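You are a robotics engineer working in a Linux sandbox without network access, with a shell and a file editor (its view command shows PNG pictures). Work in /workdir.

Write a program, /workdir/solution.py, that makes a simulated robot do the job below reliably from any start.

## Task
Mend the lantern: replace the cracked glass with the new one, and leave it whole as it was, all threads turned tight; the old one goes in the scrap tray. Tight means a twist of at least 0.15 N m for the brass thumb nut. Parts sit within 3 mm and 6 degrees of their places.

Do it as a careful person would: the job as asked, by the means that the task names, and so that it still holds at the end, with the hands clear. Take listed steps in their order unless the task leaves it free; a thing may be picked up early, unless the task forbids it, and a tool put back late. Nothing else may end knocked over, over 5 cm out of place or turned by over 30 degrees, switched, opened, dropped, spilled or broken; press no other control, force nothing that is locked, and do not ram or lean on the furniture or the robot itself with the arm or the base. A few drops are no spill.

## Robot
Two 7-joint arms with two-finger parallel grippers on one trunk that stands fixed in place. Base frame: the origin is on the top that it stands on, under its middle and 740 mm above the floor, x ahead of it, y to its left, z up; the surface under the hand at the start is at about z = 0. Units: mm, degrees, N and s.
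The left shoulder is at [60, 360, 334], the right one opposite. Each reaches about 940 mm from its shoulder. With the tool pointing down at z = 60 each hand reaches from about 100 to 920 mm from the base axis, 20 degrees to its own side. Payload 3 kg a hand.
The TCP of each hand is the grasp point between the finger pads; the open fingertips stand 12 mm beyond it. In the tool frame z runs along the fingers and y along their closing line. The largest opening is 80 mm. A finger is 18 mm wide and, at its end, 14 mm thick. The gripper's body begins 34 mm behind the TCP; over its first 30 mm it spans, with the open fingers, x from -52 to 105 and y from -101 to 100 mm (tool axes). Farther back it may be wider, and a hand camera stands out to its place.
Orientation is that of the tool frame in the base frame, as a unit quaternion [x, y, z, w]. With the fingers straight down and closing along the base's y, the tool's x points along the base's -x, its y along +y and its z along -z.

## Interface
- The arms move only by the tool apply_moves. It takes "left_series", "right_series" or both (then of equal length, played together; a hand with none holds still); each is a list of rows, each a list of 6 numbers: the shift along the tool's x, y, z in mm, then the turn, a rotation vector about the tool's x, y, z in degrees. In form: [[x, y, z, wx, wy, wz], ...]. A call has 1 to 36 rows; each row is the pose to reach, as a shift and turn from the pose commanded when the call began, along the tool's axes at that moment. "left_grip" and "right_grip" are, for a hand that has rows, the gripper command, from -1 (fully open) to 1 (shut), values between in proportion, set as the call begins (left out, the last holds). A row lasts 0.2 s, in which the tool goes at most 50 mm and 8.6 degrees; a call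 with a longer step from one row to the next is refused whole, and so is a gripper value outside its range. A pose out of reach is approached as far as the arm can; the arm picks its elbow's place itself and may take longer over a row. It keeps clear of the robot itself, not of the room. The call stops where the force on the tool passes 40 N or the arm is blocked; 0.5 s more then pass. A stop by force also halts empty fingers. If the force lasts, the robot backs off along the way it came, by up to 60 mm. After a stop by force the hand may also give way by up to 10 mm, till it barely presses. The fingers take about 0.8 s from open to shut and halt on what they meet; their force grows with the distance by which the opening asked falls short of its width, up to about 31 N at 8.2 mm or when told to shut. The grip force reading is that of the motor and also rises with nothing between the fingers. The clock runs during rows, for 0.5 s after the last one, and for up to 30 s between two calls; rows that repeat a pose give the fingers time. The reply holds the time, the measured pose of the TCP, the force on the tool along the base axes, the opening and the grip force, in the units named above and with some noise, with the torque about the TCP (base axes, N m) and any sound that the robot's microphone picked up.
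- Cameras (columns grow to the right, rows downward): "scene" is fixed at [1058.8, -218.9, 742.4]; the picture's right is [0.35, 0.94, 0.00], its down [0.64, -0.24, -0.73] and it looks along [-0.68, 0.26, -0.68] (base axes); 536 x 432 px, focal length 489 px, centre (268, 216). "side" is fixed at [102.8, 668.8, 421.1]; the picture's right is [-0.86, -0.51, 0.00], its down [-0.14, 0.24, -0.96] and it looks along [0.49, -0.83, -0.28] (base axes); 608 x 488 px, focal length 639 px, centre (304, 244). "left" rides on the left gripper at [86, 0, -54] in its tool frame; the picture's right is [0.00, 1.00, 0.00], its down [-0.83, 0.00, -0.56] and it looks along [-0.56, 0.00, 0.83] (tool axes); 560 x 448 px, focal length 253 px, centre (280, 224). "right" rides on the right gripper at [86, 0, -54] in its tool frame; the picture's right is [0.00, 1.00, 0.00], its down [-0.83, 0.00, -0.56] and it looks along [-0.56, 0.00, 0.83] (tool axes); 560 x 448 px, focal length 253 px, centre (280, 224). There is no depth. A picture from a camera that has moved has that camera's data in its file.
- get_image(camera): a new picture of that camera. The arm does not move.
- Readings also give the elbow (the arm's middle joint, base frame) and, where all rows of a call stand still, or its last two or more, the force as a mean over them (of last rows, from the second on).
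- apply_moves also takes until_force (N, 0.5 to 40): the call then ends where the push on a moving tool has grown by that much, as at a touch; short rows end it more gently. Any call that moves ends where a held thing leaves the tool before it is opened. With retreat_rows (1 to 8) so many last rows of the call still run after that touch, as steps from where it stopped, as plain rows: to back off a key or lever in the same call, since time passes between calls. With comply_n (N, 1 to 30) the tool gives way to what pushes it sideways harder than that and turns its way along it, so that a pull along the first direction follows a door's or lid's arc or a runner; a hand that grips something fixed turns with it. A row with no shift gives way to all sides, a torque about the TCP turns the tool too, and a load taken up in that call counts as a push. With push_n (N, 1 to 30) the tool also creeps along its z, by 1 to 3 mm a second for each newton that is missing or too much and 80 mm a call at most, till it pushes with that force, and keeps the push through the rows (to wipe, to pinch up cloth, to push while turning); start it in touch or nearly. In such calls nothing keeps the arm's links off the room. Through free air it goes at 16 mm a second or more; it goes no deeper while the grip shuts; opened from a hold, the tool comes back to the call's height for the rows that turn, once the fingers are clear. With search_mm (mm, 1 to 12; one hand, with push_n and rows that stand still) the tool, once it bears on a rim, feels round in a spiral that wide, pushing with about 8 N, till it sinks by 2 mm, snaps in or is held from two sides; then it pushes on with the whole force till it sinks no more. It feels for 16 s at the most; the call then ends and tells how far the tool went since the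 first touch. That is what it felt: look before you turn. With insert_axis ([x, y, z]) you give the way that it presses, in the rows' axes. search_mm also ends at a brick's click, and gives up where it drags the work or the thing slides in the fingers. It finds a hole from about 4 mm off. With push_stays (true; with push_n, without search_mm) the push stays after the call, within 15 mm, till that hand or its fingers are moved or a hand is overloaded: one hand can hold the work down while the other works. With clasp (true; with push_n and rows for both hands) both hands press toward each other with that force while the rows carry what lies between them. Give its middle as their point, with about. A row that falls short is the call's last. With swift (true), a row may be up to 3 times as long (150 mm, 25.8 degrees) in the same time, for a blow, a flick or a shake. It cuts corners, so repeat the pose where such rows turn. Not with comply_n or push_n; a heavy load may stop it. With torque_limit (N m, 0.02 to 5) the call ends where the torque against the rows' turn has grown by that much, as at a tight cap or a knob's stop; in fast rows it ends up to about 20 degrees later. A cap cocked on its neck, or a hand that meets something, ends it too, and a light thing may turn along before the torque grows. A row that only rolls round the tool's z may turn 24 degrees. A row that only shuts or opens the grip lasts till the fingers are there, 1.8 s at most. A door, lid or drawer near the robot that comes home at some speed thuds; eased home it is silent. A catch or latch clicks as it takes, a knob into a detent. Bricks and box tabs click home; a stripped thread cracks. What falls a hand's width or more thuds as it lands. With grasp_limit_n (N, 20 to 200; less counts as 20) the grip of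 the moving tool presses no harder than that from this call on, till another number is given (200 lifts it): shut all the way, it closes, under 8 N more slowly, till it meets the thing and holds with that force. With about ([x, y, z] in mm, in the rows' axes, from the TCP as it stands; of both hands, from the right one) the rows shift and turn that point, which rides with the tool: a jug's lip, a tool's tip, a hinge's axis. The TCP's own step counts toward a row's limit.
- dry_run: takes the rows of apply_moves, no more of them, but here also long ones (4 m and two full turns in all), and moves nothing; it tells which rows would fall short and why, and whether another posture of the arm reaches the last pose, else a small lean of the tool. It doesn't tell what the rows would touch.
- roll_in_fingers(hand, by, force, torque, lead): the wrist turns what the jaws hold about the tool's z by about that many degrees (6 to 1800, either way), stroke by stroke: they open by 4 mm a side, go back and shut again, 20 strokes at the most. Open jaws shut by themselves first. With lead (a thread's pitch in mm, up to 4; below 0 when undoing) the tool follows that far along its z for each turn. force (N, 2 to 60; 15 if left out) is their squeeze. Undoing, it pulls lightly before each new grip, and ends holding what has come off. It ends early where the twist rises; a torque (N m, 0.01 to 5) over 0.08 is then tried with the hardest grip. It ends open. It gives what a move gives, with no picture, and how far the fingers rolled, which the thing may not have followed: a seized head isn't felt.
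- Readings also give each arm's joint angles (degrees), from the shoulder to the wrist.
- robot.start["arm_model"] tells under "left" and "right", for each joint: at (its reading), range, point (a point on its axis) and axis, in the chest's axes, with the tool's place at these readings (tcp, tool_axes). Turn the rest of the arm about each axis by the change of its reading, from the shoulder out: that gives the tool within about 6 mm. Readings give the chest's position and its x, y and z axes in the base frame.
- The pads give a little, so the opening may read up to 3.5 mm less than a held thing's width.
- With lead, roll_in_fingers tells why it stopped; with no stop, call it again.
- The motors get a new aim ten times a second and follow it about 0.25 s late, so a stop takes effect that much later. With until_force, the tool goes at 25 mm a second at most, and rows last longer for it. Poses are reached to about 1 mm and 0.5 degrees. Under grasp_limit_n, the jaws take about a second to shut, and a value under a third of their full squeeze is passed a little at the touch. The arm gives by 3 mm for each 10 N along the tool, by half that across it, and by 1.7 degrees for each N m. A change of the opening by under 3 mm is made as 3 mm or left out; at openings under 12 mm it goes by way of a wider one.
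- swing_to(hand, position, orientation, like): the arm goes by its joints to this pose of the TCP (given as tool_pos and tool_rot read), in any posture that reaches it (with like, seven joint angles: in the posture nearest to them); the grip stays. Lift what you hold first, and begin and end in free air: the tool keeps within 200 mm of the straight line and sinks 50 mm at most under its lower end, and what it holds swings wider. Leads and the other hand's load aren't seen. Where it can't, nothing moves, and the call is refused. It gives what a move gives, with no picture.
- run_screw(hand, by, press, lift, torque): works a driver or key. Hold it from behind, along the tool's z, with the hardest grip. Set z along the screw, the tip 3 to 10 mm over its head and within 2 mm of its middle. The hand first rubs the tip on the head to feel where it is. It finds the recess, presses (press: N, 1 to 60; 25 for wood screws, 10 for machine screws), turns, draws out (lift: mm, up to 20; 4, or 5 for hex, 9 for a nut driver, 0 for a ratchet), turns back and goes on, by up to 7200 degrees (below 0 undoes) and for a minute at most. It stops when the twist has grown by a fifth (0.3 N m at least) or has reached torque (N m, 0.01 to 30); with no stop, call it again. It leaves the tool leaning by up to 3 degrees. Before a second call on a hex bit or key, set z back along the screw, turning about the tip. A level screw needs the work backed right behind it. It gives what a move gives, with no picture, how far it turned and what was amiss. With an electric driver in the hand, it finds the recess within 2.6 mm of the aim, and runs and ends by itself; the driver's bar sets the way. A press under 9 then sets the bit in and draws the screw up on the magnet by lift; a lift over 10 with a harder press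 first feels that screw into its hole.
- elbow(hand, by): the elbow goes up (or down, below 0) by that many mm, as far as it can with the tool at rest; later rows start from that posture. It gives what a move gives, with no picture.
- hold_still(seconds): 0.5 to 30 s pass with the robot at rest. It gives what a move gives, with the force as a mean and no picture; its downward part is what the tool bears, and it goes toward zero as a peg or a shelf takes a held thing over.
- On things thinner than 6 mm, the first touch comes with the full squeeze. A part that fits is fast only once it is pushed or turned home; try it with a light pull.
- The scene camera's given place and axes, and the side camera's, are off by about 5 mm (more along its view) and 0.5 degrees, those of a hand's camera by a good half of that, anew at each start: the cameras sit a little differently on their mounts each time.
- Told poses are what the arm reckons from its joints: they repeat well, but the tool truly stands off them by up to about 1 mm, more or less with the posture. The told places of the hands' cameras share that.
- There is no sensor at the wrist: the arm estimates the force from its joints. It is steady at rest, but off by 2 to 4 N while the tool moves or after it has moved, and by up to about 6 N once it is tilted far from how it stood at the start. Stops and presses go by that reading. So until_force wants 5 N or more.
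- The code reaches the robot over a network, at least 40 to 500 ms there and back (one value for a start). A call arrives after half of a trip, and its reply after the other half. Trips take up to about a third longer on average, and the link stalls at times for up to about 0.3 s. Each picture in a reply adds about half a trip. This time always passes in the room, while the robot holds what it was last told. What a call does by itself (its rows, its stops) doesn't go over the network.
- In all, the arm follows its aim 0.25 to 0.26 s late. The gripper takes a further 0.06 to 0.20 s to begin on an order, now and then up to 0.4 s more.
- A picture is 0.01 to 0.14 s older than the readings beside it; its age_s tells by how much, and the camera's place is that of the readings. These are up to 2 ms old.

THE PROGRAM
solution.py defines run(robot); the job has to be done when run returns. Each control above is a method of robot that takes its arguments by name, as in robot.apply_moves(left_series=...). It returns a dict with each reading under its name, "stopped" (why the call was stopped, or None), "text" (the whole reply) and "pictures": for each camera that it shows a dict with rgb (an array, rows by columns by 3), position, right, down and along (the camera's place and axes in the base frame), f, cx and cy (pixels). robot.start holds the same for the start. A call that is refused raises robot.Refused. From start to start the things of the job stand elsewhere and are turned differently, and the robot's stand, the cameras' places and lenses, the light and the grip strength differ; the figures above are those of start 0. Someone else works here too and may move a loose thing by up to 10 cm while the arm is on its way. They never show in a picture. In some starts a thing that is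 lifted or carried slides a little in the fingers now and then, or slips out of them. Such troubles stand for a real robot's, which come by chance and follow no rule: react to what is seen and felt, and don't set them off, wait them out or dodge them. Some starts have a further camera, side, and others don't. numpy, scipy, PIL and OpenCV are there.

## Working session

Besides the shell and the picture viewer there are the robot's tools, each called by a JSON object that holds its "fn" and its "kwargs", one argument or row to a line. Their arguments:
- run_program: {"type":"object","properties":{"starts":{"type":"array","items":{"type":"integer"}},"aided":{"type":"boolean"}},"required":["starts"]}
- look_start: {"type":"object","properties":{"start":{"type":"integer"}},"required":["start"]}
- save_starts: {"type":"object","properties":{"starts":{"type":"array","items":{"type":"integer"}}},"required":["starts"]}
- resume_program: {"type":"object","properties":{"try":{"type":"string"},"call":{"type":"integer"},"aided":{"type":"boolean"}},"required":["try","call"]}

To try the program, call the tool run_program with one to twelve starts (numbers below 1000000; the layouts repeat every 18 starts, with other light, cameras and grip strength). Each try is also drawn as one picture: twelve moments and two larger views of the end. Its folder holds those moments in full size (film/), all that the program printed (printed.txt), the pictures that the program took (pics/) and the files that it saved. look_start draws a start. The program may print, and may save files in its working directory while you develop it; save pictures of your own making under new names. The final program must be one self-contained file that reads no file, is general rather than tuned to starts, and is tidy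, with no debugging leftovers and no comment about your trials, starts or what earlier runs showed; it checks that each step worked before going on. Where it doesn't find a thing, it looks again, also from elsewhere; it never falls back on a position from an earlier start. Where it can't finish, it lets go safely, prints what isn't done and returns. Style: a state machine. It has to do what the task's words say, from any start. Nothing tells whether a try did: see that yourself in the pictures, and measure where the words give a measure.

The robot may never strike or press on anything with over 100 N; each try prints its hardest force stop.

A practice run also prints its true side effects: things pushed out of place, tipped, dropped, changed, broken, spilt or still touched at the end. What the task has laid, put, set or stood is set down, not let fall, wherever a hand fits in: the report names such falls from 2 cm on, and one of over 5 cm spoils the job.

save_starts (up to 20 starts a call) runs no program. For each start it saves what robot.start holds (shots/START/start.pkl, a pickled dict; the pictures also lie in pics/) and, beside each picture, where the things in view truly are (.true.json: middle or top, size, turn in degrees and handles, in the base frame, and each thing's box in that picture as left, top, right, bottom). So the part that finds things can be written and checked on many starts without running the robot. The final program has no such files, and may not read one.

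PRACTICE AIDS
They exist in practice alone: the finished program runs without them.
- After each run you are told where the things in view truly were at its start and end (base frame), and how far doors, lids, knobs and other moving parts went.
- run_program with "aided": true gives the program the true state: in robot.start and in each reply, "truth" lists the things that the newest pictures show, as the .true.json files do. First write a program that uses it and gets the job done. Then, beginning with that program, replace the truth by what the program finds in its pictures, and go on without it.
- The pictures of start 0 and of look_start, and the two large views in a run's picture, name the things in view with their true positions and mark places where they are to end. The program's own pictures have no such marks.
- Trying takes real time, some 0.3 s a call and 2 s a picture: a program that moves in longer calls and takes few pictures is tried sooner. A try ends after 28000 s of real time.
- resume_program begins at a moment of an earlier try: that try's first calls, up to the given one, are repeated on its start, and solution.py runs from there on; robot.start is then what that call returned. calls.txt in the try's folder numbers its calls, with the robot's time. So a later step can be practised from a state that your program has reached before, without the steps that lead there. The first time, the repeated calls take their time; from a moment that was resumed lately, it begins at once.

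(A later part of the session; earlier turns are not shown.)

```bash
cd /workdir; cat dev/p4_place.py
```

```text
# ---------------------------------------------------------------------------------- the parts

class Where(Enum):
    """On the table a part stands upright; astray it lies anyhow, or on something."""
    LANTERN, HAND, TABLE, TRAY, ASTRAY, LOST = range(6)


class Part:
    """A loose part.  tiers are its radii up to given heights over its body; grip is the TCP's height over its underside.

    held is its pose in the tool's frame, and span its width between the pads.  It is askew when it needs
    a new grip before it can be fitted.
    """

    def __init__(self, name, shape, body, tiers, seat, grip, width, opening):
        self.name, self.shape, self.body, self.seat = name, shape, body, np.array(seat, float)
        tiers = [(body.radius, z) for z in np.linspace(0, body.height, 2 + int(body.height / 35))] + tiers
        self.discs = np.array([(0, 0, z, radius) for radius, z in tiers])
        self.radius, self.height = body.radius, tiers[-1][1]
        self.grip, self.width, self.span, self.opening = grip, width, width, opening
        self.where, self.pose, self.held, self.askew, self.tight = Where.LANTERN, None, None, False, False

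    def fits(self, opening):
        return abs(opening - self.span) < 4.5

    def lose(self, place):
        self.where, self.pose, self.span = Where.LOST, Pose.upright(at_height(place, 0)), self.width

    def middle(self, pose):
        return pose(self.body.height / 2 * UP)

    def flipped(self, pose):
        """The pose with the body in the same place, but the other way up."""
        return pose.backed(-self.body.height).turned((180, 0, 0))

    def blocks(self, pose):
        lows, highs = lowered(pose, self.discs), lowered(pose, self.discs * (1, 1, 1, -1))
        return [post(low, low[3], high[2], high[2] - lows[:, 2].min()) for low, high in zip(lows, highs)]

    def clouds(self, pose):
        return [pose(np.r_[ring(radius + 2, -1, 16), ring(radius + 2, top + 1, 16)]) for _, _, top, radius in self.discs]


def make_nut(end):
    return Part("nut", NUT, NUT_BODY, [], (end * ROD_OFFSET, 0, NUT_SEAT), 15.0, 23.5, 44.0)


def make_roof():
    tiers = [(35.0, 7.0), (28.0, 11.5), (21.0, 16.0), (CHIMNEY_R, CHIMNEY_TOP), (10.0, ROOF_H)]
    return Part("roof", ROOF, ROOF_BODY, tiers, (0, 0, COLLAR_TOP), 38.0, 27.7, 60.0)


def make_glass(name, body):
    return Part(name, GLASS, body, [], (0, 0, FOOT_H), 97.0, 55.0, 80.0)


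# ---------------------------------------------------------------------------------- the workplace

class Workplace:
    """The robot and what it knows of the table: where things are, how to see them and how to get there."""

    def __init__(self, robot):
        self.robot, self.readings = robot, dict(robot.start)
        self.arms = [Arm(robot, self.readings, side) for side in ("right", "left")]
        self.fixed = {name: Camera() for name in ("scene", "side") if name in robot.start["pictures"]}
        self.main = self.arms[0]
        self.nuts, self.roof = [make_nut(1), make_nut(-1)], make_roof()
        self.old, self.new = make_glass("cracked glass", OLD_BODY), make_glass("new glass", NEW_BODY)
        self.new.where = Where.LOST
        self.parts = self.nuts + [self.roof, self.old, self.new]
        self.lantern = self.tray = self.leaflet = self.table = None

    def other(self, arm):
        return self.arms[1 - self.arms.index(arm)]

    def seat_of(self, part):
        return Pose.upright(self.lantern(part.seat), self.lantern.yaw)

    def pose_of(self, part):
        return self.seat_of(part) if part.where is Where.LANTERN else part.pose

    def blocks(self, without=()):
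        """All that a hand must keep clear of.  without names parts, "lantern" or "tray"."""
        blocks = [post((0, 0), 60.0, 135.0)] + [post(arm.shoulder, 85.0, 100.0) for arm in self.arms]
        if self.leaflet:
            blocks += leaflet_blocks(self.leaflet)
        if self.tray and "tray" not in without:
            corners = self.tray(np.array([(-1, -1, 0), (1, -1, 0), (1, 1, 0), (-1, 1, 0)]) * (*TRAY_SIZE, 0) / 2)
            blocks += [wall(corners[i - 1], corners[i], 5.0, TRAY_H) for i in range(4)]
        if self.lantern and "lantern" not in without:
            blocks += [post(self.lantern.place, radius, top)
                       for radius, top in ((FOOT_R, FOOT_H), (SEAT_R, SEAT_TOP), (CANDLE_R, CANDLE_TOP))]
            blocks += [post(self.lantern(nut.seat), *size)
                       for nut in self.nuts for size in ((COLLAR_R, COLLAR_TOP, 15.0), (ROD_R, ROD_TOP))]
        for part in self.parts:
            inside = part.where is Where.LANTERN and ("lantern" in without or not self.lantern)
            if part not in without and not inside and part.where not in (Where.HAND, Where.LOST):
                blocks += part.blocks(self.pose_of(part))
        return blocks

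    def free_spots(self, part, arms, blocks):
        """Places on bare table where a part can stand, in range of the given arms: the best first, well apart.

        Good places are near the lantern, roomy, far from the table's edge, off the ways that the glasses go,
        and not beyond the tray.
        """
        places = grid(self.lantern.place, 540.0, 12.0)
        places = places[self.table.bare(places[:, None] + ring(part.radius + 8, 0, 12)).all(-1) & (places[:, 0] > 60)]
        for arm in self.arms:
            distance = length(places - at_height(arm.shoulder, 0))
            places = places[(distance > 320) & (distance < 715) if arm in arms else distance > 270]
        discs, to_edge = level_discs(places, part.radius), self.table.edge_distance(places) - part.radius
        ends = [self.tray] + [self.new.pose] * (self.new.where is Where.TABLE)
        ways = [wall(self.lantern.place, at_height(end.place, 0), GLASS_R, 1.0) for end in ends]
        to_tray = length(np.linspace(self.lantern.place, places, 20) - self.tray.place).min(0)
        cost = (length(places - self.lantern.place) - 1.5 * to_edge.clip(0, 100) - 1.5 * to_edge.clip(0, 60)
                + 60 * (lift_needed(discs, ways, 14.0) > 0) + 150 * (to_tray < 110)
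                + sum(45 * (lift_needed(discs, blocks, room) > 0) for room in (30, 50)))
        fine = (to_edge > 25) & (lift_needed(discs, blocks, 14.0) < 0)
        spots = []
        for place in places[fine][np.argsort(cost[fine])]:
            if len(spots) < 40 and all(length(place - spot) > 40 for spot in spots):
                spots.append(place)
        return spots

    # ------------------------------------------------------------------ getting there

    def arms_for(self, *places):
        """Both arms: first the one that serves the places better, the earlier ones counting more."""
        return sorted([self.main, self.other(self.main)], key=lambda arm: [not arm.serves(place) for place in places])

    def try_go(self, arm, choices, opening=None):
        """Moves to the first pose of the first choice (a list of poses) that the arm can do all of."""
        def cost(path):
            places = np.array([pose.place for pose in path])
            near_edge = (100 - self.table.edge_distance(places)).clip(0) / 25 if arm.load else 0
            return (1 + places[:, 2] / 150 + near_edge).sum()

        blocks = self.blocks()
        for poses in choices:
            path = arm.plan(poses, blocks, arm.opening if opening is None else opening, cost)
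            if path:
                arm.play(path, opening)
                return poses
        return None

    def go(self, arm, choices, opening=None):
        """As try_go, but with the other arm making room."""
        for _ in self.making_room(arm, choices[0][0].place) if choices else ():
            poses = self.try_go(arm, choices, opening)
            if poses:
                return poses
        raise Trouble(f"the {arm.side} arm finds no way")

    def making_room(self, arm, place):
        """Yields each time that the other arm has left a place to this one, in one way after another."""
        other = self.other(arm)
        if other.parked:
            yield
        for parking in other.parkings(place):
            if self.park(other, parking):
                yield

    def park(self, arm, parking):
        """Parks an arm, once the other has backed away from its shoulder.  Tells whether it moved."""
        if arm.parked and length(arm.parked.place - parking.place) < 30:
            return False
        other = self.other(arm)
        for room in (340, 520):
            if arm.polar(other.aim.place)[0] < room:
                toward, z = other.polar(other.aim.place)[1], other.aim.place[2]
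                places = [other.out_at(420.0, toward + swing * other.outward, z) for swing in range(0, 91, 15)]
                poses = [Pose(place, turn(swing * UP) @ other.aim.axes)
                         for place in places if arm.polar(place)[0] > room and place[0] > 120 for swing in (0, -50, 50)]
                lifted = [pose.raised(max(self.lift_for(other, pose), 0.0)) for pose in poses]
                self.try_go(other, [[pose] for pose in sorted(lifted, key=lambda pose: pose.place[2] // 100)])
            try:
                arm.park(parking)
                return True
            except Trouble as trouble:
                print(f"PARK: {trouble}")
        return False

    def lift_for(self, arm, pose):
        """How far a hand would have to rise from a pose to be well clear of everything."""
        return lift_needed(arm.discs(pose, arm.WIDE), self.blocks(), arm.MARGIN)

    def yaws_at(self, arm, place):
        """All yaws of the hand at a place, the easiest first."""
        yaws = arm.polar(place)[1] + np.arange(-180.0, 180.0, 12.0)
        return sorted(yaws, key=lambda yaw: abs(wrap(yaw - arm.aim.yaw)) + abs(arm.roll(Pose.downward(place, yaw)) + 20))

    def clear_choices(self, arm, poses, opening, distance, blocks, slim=False):
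        """For those poses at which the hand is clear: a pose to come from, and the pose.  The roomiest come first.

        A load comes from above, an empty hand along its fingers; either from that distance at least.
        With slim, the last stretch has no room to spare for the forearm's sway.
        """
        choices, everything = {22.0: [], 12.0: [], 5.0: [], 2.0: []}, self.blocks()
        for pose in filter(arm.spans, poses):
            away = pose.raised if arm.load else pose.backed
            discs = np.array([arm.discs(away(by), opening, slim=slim) for by in np.linspace(0, distance, 4)])
            if (lift_needed(discs, blocks, min(choices), under=True) < 0).all():
                margin = next(margin for margin in choices if (lift_needed(discs, blocks, margin, under=True) < 0).all())
                starts = [away(distance + by) for by in range(0, 200, 20)]
                clear = lift_needed(np.array([arm.discs(start, opening) for start in starts]), everything, 10.0) < 0
                choices[margin] += [[starts[clear.argmax()], pose]] * bool(clear.any())
        return sum(choices.values(), [])

    # ------------------------------------------------------------------ looking

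    def view(self, name):
        picture = self.robot.get_image(camera=name)["pictures"][name]
        limbs = [MAST] + [limb for arm in self.arms for limb in arm.limbs(arm.side != name)]
        for arm in self.arms:
            if arm.side == name:
                load = arm.load.clouds(arm.pose * arm.load.held) if arm.load else ()
                return View(picture, arm.camera, limbs, arm.pose, arm.opening, load)
        return View(picture, self.fixed[name], limbs)

    def look_round(self, arm, centre, stands, swings):
        """Views of a place from several sides.  stands are heights and distances to stand back, the best first."""
        views = []
        for _ in self.making_room(arm, centre):
            for swing in swings:
                yaws = arm.polar(centre)[1] + swing + np.array([0, -25, 25])
                poses = [Pose.downward(arm.kept_out(at_height(centre, z) - back * heading(yaw)), yaw)
                         for z, back in stands for yaw in yaws]
                if self.try_go(arm, [[pose] for pose in poses if self.lift_for(arm, pose) < 0], arm.WIDE):
                    views.append(self.view(arm.side))
            if len(views) > 1:
                break
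        if arm.camera.wood is None:
            learn_wood(views, centre)
        return views

    def overview(self, arm, centre):
        return self.look_round(arm, centre, ((450, 120), (420, 220), (400, 0)), (0, -80, 80))

    def close_views(self, arm, centre, z):
        return self.look_round(arm, centre, ((z, 0), (z + 50, 0), (z + 50, 90), (z + 130, 130)), (70, 0, -70))

    def calibrate(self, arm, shape, pose, freedom, z, more_views=()):
        """Learns how a hand's camera sits on its mount, from views round a thing; gives the thing's pose, or None."""
        self.park(self.other(arm), self.other(arm).parkings(pose.place)[0])
        views = self.close_views(arm, pose.place, z)
        result = fit(views + list(more_views), shape, pose, freedom, 12.0, arm.camera) if len(views) > 1 else None
        return result.pose if result and result.good else None

    def lantern_shape(self):
        heights = [nut.seat[2] if nut.where is Where.LANTERN else None for nut in self.nuts]
        return lantern_shape(self.roof.where is Where.LANTERN, heights, Where.LANTERN in (self.old.where, self.new.where))

    def refit_lantern(self, views, reach):
        """Brings the lantern's pose up to date, and tells whether the views show it."""
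        result = fit(views, self.lantern_shape(), self.lantern, STANDING_TURNED)
        if not result.good:
            place = (find_lantern if self.roof.where is Where.LANTERN else find_foot)(views, self.lantern.place, reach)[0].place
            turns = [Pose.upright(place, self.lantern.yaw + swing) for swing in range(-48, 49, 6)]
            result = best_fit(views, self.lantern_shape(), turns, STANDING_TURNED, 12.0)
        if result.good:
            self.lantern = result.pose
        return result.good

    def measure_lantern(self, view):
        """Brings the lantern's pose up to date, and gives how far it was off."""
        before = self.lantern
        if not self.refit_lantern([view], 130.0):
            raise OutOfSight("the lantern is not where it was")
        return max(length(self.lantern(nut.seat) - before(nut.seat)) for nut in self.nuts)

    def turn_about(self, nut, view):
        """How far the lantern has turned about a nut's rod; brings its pose up to date."""
        rod, shape = at_height(self.lantern(nut.seat), 0), self.lantern_shape()
        foot = shape._replace(edges=shape.edges[:1], enough=0.5)

        def swung(angle):
            return Pose.upright(rod, angle) * self.lantern.shifted(-rod)
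        result = fit([view], foot, self.lantern, STANDING)
        if not result.good:
            result = best_fit([view], foot, [swung(angle) for angle in range(-80, 81, 8)], STANDING)
        if not result.good or abs(length(result.pose.place - rod) - ROD_OFFSET) > 4.0:
            raise Trouble("the lantern has moved")
        angle = float(wrap(bearing(result.pose.place - rod) - bearing(self.lantern.place - rod)))
        self.lantern = swung(angle)
        return angle

    def find_tray(self, views, centre, reach):
        """Looks for the tray, and tells whether the views show it."""
        blocks = self.blocks(["tray", self.old])

        def allowed(places):
            return (self.table.edge_distance(places) > 0) & (lift_needed(level_discs(places, 55.0), blocks, 0.0) < 0)
        pose, score = find_tray(views, centre, reach, allowed)
        if score > 0.3:
            self.tray = pose
        return score > 0.3

    def apart_from_twin(self, part, middles):
        """Whether places are off that of the other part that looks like this one."""
        twins = [other.middle(self.pose_of(other)) for other in self.parts
                 if other is not part and other.shape is part.shape and other.where not in (Where.HAND, Where.LOST)]
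        return np.all([length((middles - twin)[..., :2]) > part.radius for twin in twins], axis=0)

    def guesses(self, part, views, centre, reach, standing=False, ruled_out=()):
        """Where a part may be, going by some views: up to three poses with their scores, the best first."""
        blocks = self.blocks([part])

        def allowed(middles):
            free = lift_needed(level_discs(middles, 0.0), blocks, 0.0) < part.radius / 4
            fresh = np.all([length(middles - place) > 0.6 * part.radius + 10 for place in ruled_out], axis=0)
            return free & fresh & self.apart_from_twin(part, middles)
        places = grid(centre, reach, part.body.step)
        places = places[self.table.edge_distance(places) > 0]
        if not views or not len(places):
            return []
        supports = lift_needed(level_discs(places, part.radius), blocks, 0.0).clip(0, ROD_TOP)
        return [found for found in find_body(views, part.body, places, supports, allowed, standing) if found[1] > 0.15][:3]

    def match(self, part, views, pose, freedom):
        """Fits a part's outline to views, from a rough pose.  A level roof's turn is told by its holes."""
        if part is not self.roof:
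            return fit(views, part.shape, pose, freedom, 7.0)
        rim = fit(views, ROOF_RIM, pose, freedom, 16.0)
        if rim.pose.tilt > 12.0 or not rim.good:
            return rim
        turns = [rim.pose.turned(yaw * UP) for yaw in np.arange(0.0, 180.0, 7.5)]
        return best_fit(views, ROOF, turns, freedom[:5] + (20,), 6.0)

    def likeliest(self, part, results):
        """The pose of the best of some fits of a part, or None if none is good."""
        good = [result for result in results if result.good and self.apart_from_twin(part, part.middle(result.pose))]
        return max(good, key=lambda result: result.support).pose if good else None

    def find_standing(self, part, views, centre, reach):
        """The pose in which views show a part standing at the centre's height, or None."""
        for guess, _ in self.guesses(part, views, centre, reach, standing=True):
            pose = self.likeliest(part, [self.match(part, views, guess.raised(centre[2]), STANDING)])
            if pose:
                return pose
        return None

    def measure(self, arm, part):
        """Brings a standing part's pose up to date from where the hand is, and gives how far it was off."""
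        view, before = self.view(arm.side), self.pose_of(part)
        if part.where is Where.LANTERN:
            return self.measure_lantern(view)
        result = fit([view], part.shape, before, STANDING_TURNED if part is self.roof else STANDING, 6.0)
        pose = self.likeliest(part, [result]) or self.find_standing(part, [view], before.place, 130.0)
        if not pose:
            part.lose(before.place)
            raise Trouble(f"the {part.name} does not stand where it should")
        swing = wrap(2 * (pose.yaw - before.yaw)) / 2 if part is self.roof else 0.0
        part.pose = Pose.upright(pose.place, before.yaw + swing)
        return length(pose.place - before.place)

    def lying_in_tray(self):
        """Poses of a glass that lies in the tray."""
        return [self.tray.turned(yaw * UP) * Pose((along - GLASS_H / 2, across, TRAY_FLOOR + GLASS_R), turn((0, 90, 0)))
                for yaw in (0, 90) for along in (-12, 0, 12) for across in range(-42, 43, 14)]

    def examine(self, arm, part, guess):
        """Takes a close look at where a part seems to be.  Gives its pose, or None."""
        middle = part.middle(guess)
        views = self.close_views(arm, middle, middle[2] + part.radius + 120)
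        if len(views) < 2:
            return None
        found = self.guesses(part, views, middle, 50.0)
        poses = [guess] + [pose for pose, _ in found + self.guesses(part, views, middle, 50.0, standing=True)[:1]]
        if part in self.nuts:
            flats = [fit(views, NUT, Pose.upright(part.middle(pose)).raised(-NUT_H / 2), UPRIGHT) for pose in poses]
            return self.likeliest(part, flats) or (found[0][0] if found and found[0][1] > 0.65 else None)
        if part is not self.roof:
            poses += [Pose.tipped(middle, unit(guess.axes[:, 2] + 0.18 * lean)).backed(GLASS_H / 2) for lean in ring(1, 0, 6)]
            poses += self.lying_in_tray() if length((middle - self.tray.place)[:2]) < 90 else []
        pose = self.likeliest(part, [self.match(part, views, pose, ANYHOW) for pose in poses])
        return self.right_way_up(views, pose) if pose and part is self.roof else pose

    def right_way_up(self, views, pose):
        """The roof's pose, or that flipped: whichever has its chimney where views show one, or else resting on the table."""
        flipped = self.roof.flipped(pose)
        shown = [share(views, "is copper", way(np.outer((26, 32, 38, 44), UP)))[0] for way in (pose, flipped)]
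        ring_height = flipped(ROOF_H * UP)[2]
        return flipped if ring_height > -10 and shown[1] - shown[0] > (-0.3 if ring_height < 22 else 0.3) else pose

    def note(self, part, pose):
        """Notes where a part has been found."""
        off_seat = pose.place - self.lantern(part.seat)
        ends = self.tray.inverse()(pose([np.zeros(3), part.height * UP]))
        part.where, part.pose = Where.ASTRAY, pose
        if part is self.old and (abs(ends[:, :2]) < np.array(TRAY_SIZE) / 2).all() and ends[:, 2].min() < TRAY_H:
            part.where = Where.TRAY
        elif pose.tilt < 3.0 and length(off_seat[:2]) < 4.0 and abs(off_seat[2]) < 3.0:
            part.where = Where.LANTERN
        elif pose.tilt < 3.0 and pose.place[2] < 2.5:
            part.where, part.pose = Where.TABLE, Pose.upright(at_height(pose.place, 0), pose.yaw)

    def measure_load(self, arm, view):
        """Brings the pose of what a hand holds up to date; it may have slid down and swung between the pads.

        One view hardly tells a nut that has slid down from one that has slid sideways: down is taken as likelier.
        """
        part, view = arm.load, view.showing_load()
        freedom = (1, 6, 6, 6, 0.5, 6) if part is self.roof else (0.5 if part in self.nuts else 6, 0.5, 6, 0, 6, 0)
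        slides = [Pose((0, 0, part.grip / 14 * down), turn((0, swing, 0))) for down in (0, 1, 2) for swing in range(-30, 31, 6)]
        result = fit([view], part.shape, view.tool * part.held, freedom, 5.0)
        if result.support < part.shape.enough + 0.2:
            other = best_fit([view], part.shape, [view.tool * slide * part.held for slide in slides], freedom, 5.0)
            result = other if other.support > result.support + 0.1 else result
        if result.good and part.held.tilt > 110:
            part.held = view.tool.inverse() * result.pose
        off_grip = length(part.held(part.grip * UP))
        part.askew = part.askew or not result.good or part.held.tilt < 175.5 or off_grip > 5.0
```

```bash
cd /workdir; cat dev/p3_arm.py
```

```text
# ---------------------------------------------------------------------------------- clearance

# What stands in the room: a rectangle widened by a radius.  Its top rises from front to back; it is so deep under that.
Block = namedtuple("Block", "pose half_x half_y radius front back deep", defaults=[1000.0])


def post(place, radius, top, deep=1000.0):
    return Block(Pose.upright(at_height(place, 0)), 0.0, 0.0, radius, top, top, deep)


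def wall(start, end, radius, top):
    pose = Pose.upright(at_height((start + end) / 2, 0), bearing(end - start))
    return Block(pose, length(end - start) / 2, 0.0, radius, top, top)


def leaflet_blocks(pose):
    """The leaning sheet, and the space between its ribs: under it and behind it."""
    width, depth, height = LEAFLET_SIZE
    behind = pose * Pose.upright((0, depth / 2 + RIB_BACK / 2, 0), 180.0)
    return [Block(pose, width / 2, depth / 2, 12.0, 10.0, height, 35.0),
            Block(pose, RIB_OFFSET, depth / 2, 12.0, 10.0, height),
            Block(behind, RIB_OFFSET, RIB_BACK / 2, 8.0, 10.0, height / 2)]


def level_discs(places, radius):
    return np.c_[places, np.full(len(places), radius)][:, None]


def lowered(pose, discs):
    """Discs (x, y, z, radius) that lie across a pose's z, as level ones that reach as low."""
    sag = discs[:, 3:] * np.sin(np.radians(pose.tilt))
    return np.c_[pose(discs[:, :3]) - sag * UP, discs[:, 3]]


def lift_needed(discs, blocks, margin, under=False):
    """How far level discs must rise to clear the blocks; below 0 where they do.  With under, small ones may pass beneath."""
    floor = np.full(discs.shape[:-1], -1000.0)
    reach = discs[..., 3] + margin
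    for block in blocks:
        local, ends = block.pose.inverse()(discs[..., :3]), (-block.half_y, block.half_y + 1e-3)
        near = length((abs(local[..., :2]) - [block.half_x, block.half_y]).clip(0)) < block.radius + reach
        if under:
            bottom = np.interp(local[..., 1] - reach, ends, (block.front, block.back)) - block.deep
            near &= (discs[..., 2] + 35.0 > bottom) | (discs[..., 3] > 40.0)
        floor = np.where(near, np.maximum(floor, np.interp(local[..., 1] + reach, ends, (block.front, block.back))), floor)
    return (floor + 0.6 * margin - discs[..., 2]).max(-1)


# The hand as discs in the tool's frame: body, back, camera and wrist.
HAND = np.array([(x, y, -34, 18) for x in (-14, 14) for y in np.linspace(-84, 84, 8)]
                + [(-36, -10, -41, 16), (-36, 10, -41, 16), (48, 0, -34, 22), (68, 0, -34, 22), (85, 0, -34, 22), (80, 0, -70, 26)]
                + [(x, y, z, 26) for x in (-22, 22) for y in (-76, -25, 25, 76) for z in (-75, -120)] + [(0, 0, -165, 50)], float)


def fingers(opening):
    return np.array([(x, side * (opening / 2 + out), z, radius) for side in (-1, 1)
                     for x, out, z, radius in ((-2.5, 7, 12, 7.5), (2.5, 7, 12, 7.5), (0, 17, -10, 14))])


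def off_table(pose, opening):
    return lowered(pose, fingers(opening))[:, 2].min() > 1.5 and lowered(pose, HAND)[:, 2].min() > 8.0


# ---------------------------------------------------------------------------------- the arms

class Trouble(Exception):
    """A step did not work."""


class OutOfSight(Trouble):
    """The lantern or the tray has to be looked for again."""


def line(start, end, step, turn_step=7.5):
    """Poses along the straight way from a pose (left out) to another."""
    shift = end.place - start.place
    rotation = Rotation.from_matrix(end.axes @ start.axes.T).as_rotvec(degrees=True)
    count = int(max(length(shift) / step, length(rotation) / turn_step)) + 1
    return [Pose(start.place + t * shift, turn(t * rotation) @ start.axes) for t in np.arange(1, count + 1) / count]


class Arm:
    """One arm with its hand and camera.  The aim is the pose last commanded."""
    UPPER_ARM, FOREARM, WRIST_BACK, WRIST_UP = 326.6, 392.8, 88.0, 207.0
    MAX_ROWS, WIDE, MARGIN, SLIDE, CRUISE = 36, 80.0, 14.0, 9.0, 260.0
    DETOURS = ((0, 0), (-90, 0), (90, 0), (0, -90), (0, 90), (-180, 0), (0, -180), (0, 180))

    def __init__(self, robot, readings, side):
        self.robot, self.readings, self.side = robot, readings, side
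        self.outward = 1.0 if side == "left" else -1.0
        model = readings["arm_model"][side]
        self.shoulder = Pose(readings["chest position"], np.array(readings["chest axes"]).T)(model["point"][1])
        self.roll_range = model["range"][6]
        self.camera, self.aim, self.load, self.parked = Camera(), self.pose, None, None
        self.aside = self.polar(self.aim.place)[1] + 20 * self.outward

    def reading(self, name):
        return np.array(self.readings[f"{self.side}_{name}"], float)

    @property
    def pose(self):
        return Pose(self.reading("tool_pos"), Rotation.from_quat(self.reading("tool_rot")).as_matrix())

    @property
    def opening(self):
        return float(self.reading("grip_width"))

    def polar(self, place):
        """Distance and direction of a place from the shoulder, seen from above."""
        offset = at_height(place, 0) - at_height(self.shoulder, 0)
        return float(length(offset)), float(bearing(offset))

    def out_at(self, distance, direction, z):
        return at_height(self.shoulder + distance * heading(direction), z)

    def kept_out(self, place):
        """A place, moved out from the shoulder so far that the elbow does not go back, where no camera sees the room."""
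        distance, direction = self.polar(place)
        return self.out_at(max(distance, np.interp(place[2], (150, 240, 450), (320, 380, 450))), direction, place[2])

    def roll(self, pose):
        """About what the last joint reads at a pose."""
        middle = np.mean(self.roll_range)
        return middle + wrap(self.outward * (pose.yaw - self.polar(pose.place)[1]) - middle)

    def wrist(self, pose):
        """About where the forearm ends: behind the hand, and set off toward the shoulder."""
        up, back = -pose.axes[:, 2], -heading(self.polar(pose.place)[1])
        return pose.place + self.WRIST_UP * up + self.WRIST_BACK * (back - (back @ up) / (1 + up[2]) * (up + UP))

    def spans(self, pose, slack=0.0):
        """Whether a pose lies in the arm's range, the rest of the robot left aside.  Poses on the way get some slack."""
        return (self.polar(pose.place)[0] > 270 - 2 * slack
                and 220 - slack < length(self.wrist(pose) - self.shoulder) < 700 + slack
                and self.roll_range[0] + 3 < self.roll(pose) < self.roll_range[1] - 3)

    def serves(self, place):
        return 290 < self.polar(place)[0] < 750

    def limbs(self, whole):
        """The arm's fixed column or all of it, as it hides things in pictures."""
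        foot, elbow, wrist = at_height(self.shoulder, 40), self.reading("elbow"), self.wrist(self.pose)
        limbs = [(foot - [30, 0, 0], foot, 95), (at_height(foot, 100), self.shoulder, 80)]
        if whole:
            limbs += [(self.shoulder, elbow, 80), (elbow, wrist, 70), (wrist, self.pose([0, 0, -60]), 90)]
        return limbs

    def discs(self, pose, opening, slide=0.0, slim=False):
        """The underside of hand, forearm and load at a pose, if the load slides down by so much."""
        wrist = self.wrist(pose)
        span = length(self.shoulder - wrist)
        along = (self.shoulder - wrist) / span
        across = (UP - along * along[2]) / length(along[:2])
        cosine = np.clip((self.FOREARM ** 2 + span ** 2 - self.UPPER_ARM ** 2) / (2 * self.FOREARM * span), -1, 1)
        forearm, sideways = cosine * along + np.sqrt(1 - cosine ** 2) * across, np.cross(along, across)
        limb = [wrist + out * forearm + aside * sideways - 62 * UP
                for out in np.linspace(0, self.FOREARM, 6) for aside in ((-75, 0, 75) if out < 170 and not slim else (0,))]
        discs = [lowered(pose, np.r_[fingers(opening), HAND]), level_discs(limb, 55.0)[:, 0]]
        if self.load:
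            discs.append(lowered((pose * self.load.held).raised(-slide), self.load.discs))
        return np.concatenate(discs)

    def rows(self, poses):
        rows, last = [], np.zeros(3)
        for pose in poses:
            step = self.aim.inverse() * pose
            rotation = Rotation.from_matrix(step.axes).as_rotvec(degrees=True)
            other_way = rotation * (1 - 360.0 / max(length(rotation), 1e-9))
            last = min(rotation, other_way, key=lambda way: length(way - last))
            rows.append([round(float(value), 3) + 0.0 for value in np.r_[step.place, last]])
        return rows

    def call(self, control, **arguments):
        try:
            reply = getattr(self.robot, control)(**arguments)
        except self.robot.Refused as refusal:
            raise Trouble(f"{control} was refused: {refusal}") from refusal
        self.readings.update(reply)
        return reply

    def reaches(self, poses):
        """How many of the poses, one after the other, the robot itself finds in reach and clear of its body."""
        try:
            text = self.robot.dry_run(**{f"{self.side}_series": self.rows(poses)})["text"]
        except self.robot.Refused:
            return 0
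        short = re.search(r"fall short: row (\d+)", text)
        return len(poses) if "every row is in reach" in text else int(short[1]) - 1 if short else 0

    def play(self, poses, opening=None, **options):
        """Sends the tool through poses.  Tells whether a limit given in the options ended the move."""
        self.parked, feeling = None, bool(options)
        if opening is not None:
            options[f"{self.side}_grip"] = float(np.clip(1 - 2 * opening / self.WIDE, -1, 1))
        for first in range(0, len(poses), self.MAX_ROWS):
            batch = poses[first:first + self.MAX_ROWS]
            reply = self.call("apply_moves", **{f"{self.side}_series": self.rows(batch)}, **options)
            astray = length(self.pose.place - batch[-1].place) > 8.0
            self.aim = self.pose if reply["stopped"] or astray or "push_n" in options else batch[-1]
            slipped = "left the tool" in str(reply["stopped"])
            if self.load and (slipped or not self.load.fits(self.opening)):
                part, self.load = self.load, None
                part.lose(self.pose.place)
                raise Trouble(f"the {part.name} left the fingers")
            if reply["stopped"] and feeling and not slipped:
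                return True
            if reply["stopped"] or (astray and not feeling):
                raise Trouble(f"the {self.side} arm did not get there: {reply['stopped'] or 'out of reach'}")
        return False

    def grip(self, opening):
        self.play([self.aim], opening)

    def move(self, goal, step=25.0):
        self.play(line(self.aim, goal, step) + [goal])

    def settle(self, goal):
        """Moves to a pose in free air, and corrects for what the arm falls short."""
        for _ in range(3):
            self.aim = self.pose
            self.move(goal, 15.0)
            if length(self.pose.place - goal.place) < 0.35:
                break

    def feel_to(self, goal, step, force):
        """Moves to a pose unless it meets something, and tells whether it did."""
        return self.play(line(self.aim, goal, step), until_force=force)

    def feel(self, rise, step, force):
        return self.feel_to(self.aim.raised(rise), step, force)

    def rolled(self, yaw, step=23.5):
        """Poses that only roll the hand from its aim to a yaw."""
        angle = wrap(self.aim.yaw - yaw)
        count = int(abs(angle) / step) + 1
        return [self.aim.turned(angle * t * UP) for t in np.arange(1, count + 1) / count]

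    def route(self, goal, blocks, opening, detour, rolling):
        """Poses from the aim to a goal: round the shoulder, and over the blocks with a margin.

        The detour goes outward and sideways; rolling is the stretch of the way in which the hand rolls.
        A load is carried no higher than it has to be; an empty hand keeps over the height of loose parts if it can.
        """
        start, step = self.aim, 15.0 if self.load else 36.0
        (r0, a0), (r1, a1) = self.polar(start.place), self.polar(goal.place)
        roll = self.outward * (self.roll(goal) - self.roll(start))
        leans = [Rotation.from_matrix(Pose.downward(p.place, p.yaw).axes.T @ p.axes).as_rotvec(degrees=True)
                 for p in (start, goal)]
        way = np.hypot(abs(r1 - r0) + np.pi * abs(detour[0]), np.radians(abs(a1 - a0)) * max(r0, r1) + np.pi * abs(detour[1]))
        t = np.linspace(0, 1, int(max(way / step, (abs(a1 - a0 + roll) + length(leans[1] - leans[0])) / 8.0)) + 2)
        radii = r0 + t * (r1 - r0) + detour[0] * np.sin(np.pi * t)
        angles = a0 + t * (a1 - a0) + np.degrees(detour[1] / max(r0, r1)) * np.sin(np.pi * t)
        yaws = start.yaw + angles - a0 + roll * np.interp(t, rolling, (0, 1))
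        z = np.clip(0.0 if self.load else self.CRUISE, *sorted([start.place[2], goal.place[2]]))
        poses = [Pose.downward(self.out_at(radius, angle, z), yaw).turned(lean)
                 for radius, angle, yaw, lean in zip(radii, angles, yaws, np.linspace(*leans, len(t)))]
        discs = np.array([self.discs(pose, opening, self.SLIDE) for pose in poses])
        lifts = np.maximum(lift_needed(discs, blocks, self.MARGIN), 8.0 - discs[..., 2].min(-1))
        lifts = ndimage.maximum_filter1d(lifts.clip(0), 3)
        lifts = np.minimum(np.maximum.accumulate(lifts), np.maximum.accumulate(lifts[::-1])[::-1])
        path = [start]
        for pose in [pose.raised(lift) for pose, lift in zip(poses, lifts)] + [goal]:
            rise = pose.place[2] - path[-1].place[2]
            if abs(rise) > 10.0:
                corner = path[-1].raised(rise) if rise > 0 else pose.raised(-rise)
                path += line(path[-1], corner, 1.3 * step, 8.3) + [corner]
            path += line(path[-1], pose, 1.3 * step, 8.3)
        return path[1:] + [goal]

    def plan(self, poses, blocks, opening, cost):
        """The cheapest way to the first of some poses from which the others can be reached too, or None."""
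        if not all(self.spans(pose) for pose in poses):
            return None
        far = length(poses[0].place[:2] - self.aim.place[:2]) > 80
        even = [(detour, (0, 1)) for detour in self.DETOURS[:None if far else 1]]
        uneven = [(detour, rolling) for detour in self.DETOURS[:5] for rolling in ((0, 0.5), (0.5, 1))]
        for ways in (even, uneven):
            paths = [self.route(poses[0], blocks, opening, *way) for way in ways]
            for path in sorted((path for path in paths if all(self.spans(pose, 15.0) for pose in path[2:])), key=cost)[:4]:
                chosen = np.unique(np.linspace(0, len(path) - 1, self.MAX_ROWS - len(poses)).round().astype(int))
                reached = self.reaches([path[i] for i in chosen] + poses)
                if reached >= len(chosen) - 2:
                    return path if reached == len(chosen) + len(poses) else None
        return None

    def parkings(self, target):
        """Poses in which this arm leaves a place to the other, the best first.  The last is off to its side.

        For a place close by, it stands in line with it: the shoulder's bulges then do not point toward it.
        """
        distance, toward = self.polar(target)
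        stands = [(angle, radius, z) for angle, radius, z in ((wrap(toward + 180), 600, 500), (toward, 500, 700))
                  if distance < 300 and -60 < self.outward * angle < 115]
        return [Pose.downward(self.out_at(radius, angle, z), angle) for angle, radius, z in stands + [(self.aside, 430, 400)]]

    def park(self, pose):
        self.move(Pose(at_height(self.aim.place, max(self.aim.place[2], 380.0)), self.aim.axes), 36.0)
        posture = [float(-self.outward * pose.yaw), 0.0, 0.0, 100.0, 0.0, 70.0, 0.0]
        self.call("swing_to", hand=self.side, position=pose.place.tolist(),
                  orientation=Rotation.from_matrix(pose.axes).as_quat().tolist(), like=posture)
        self.aim, self.parked = self.pose, pose
```

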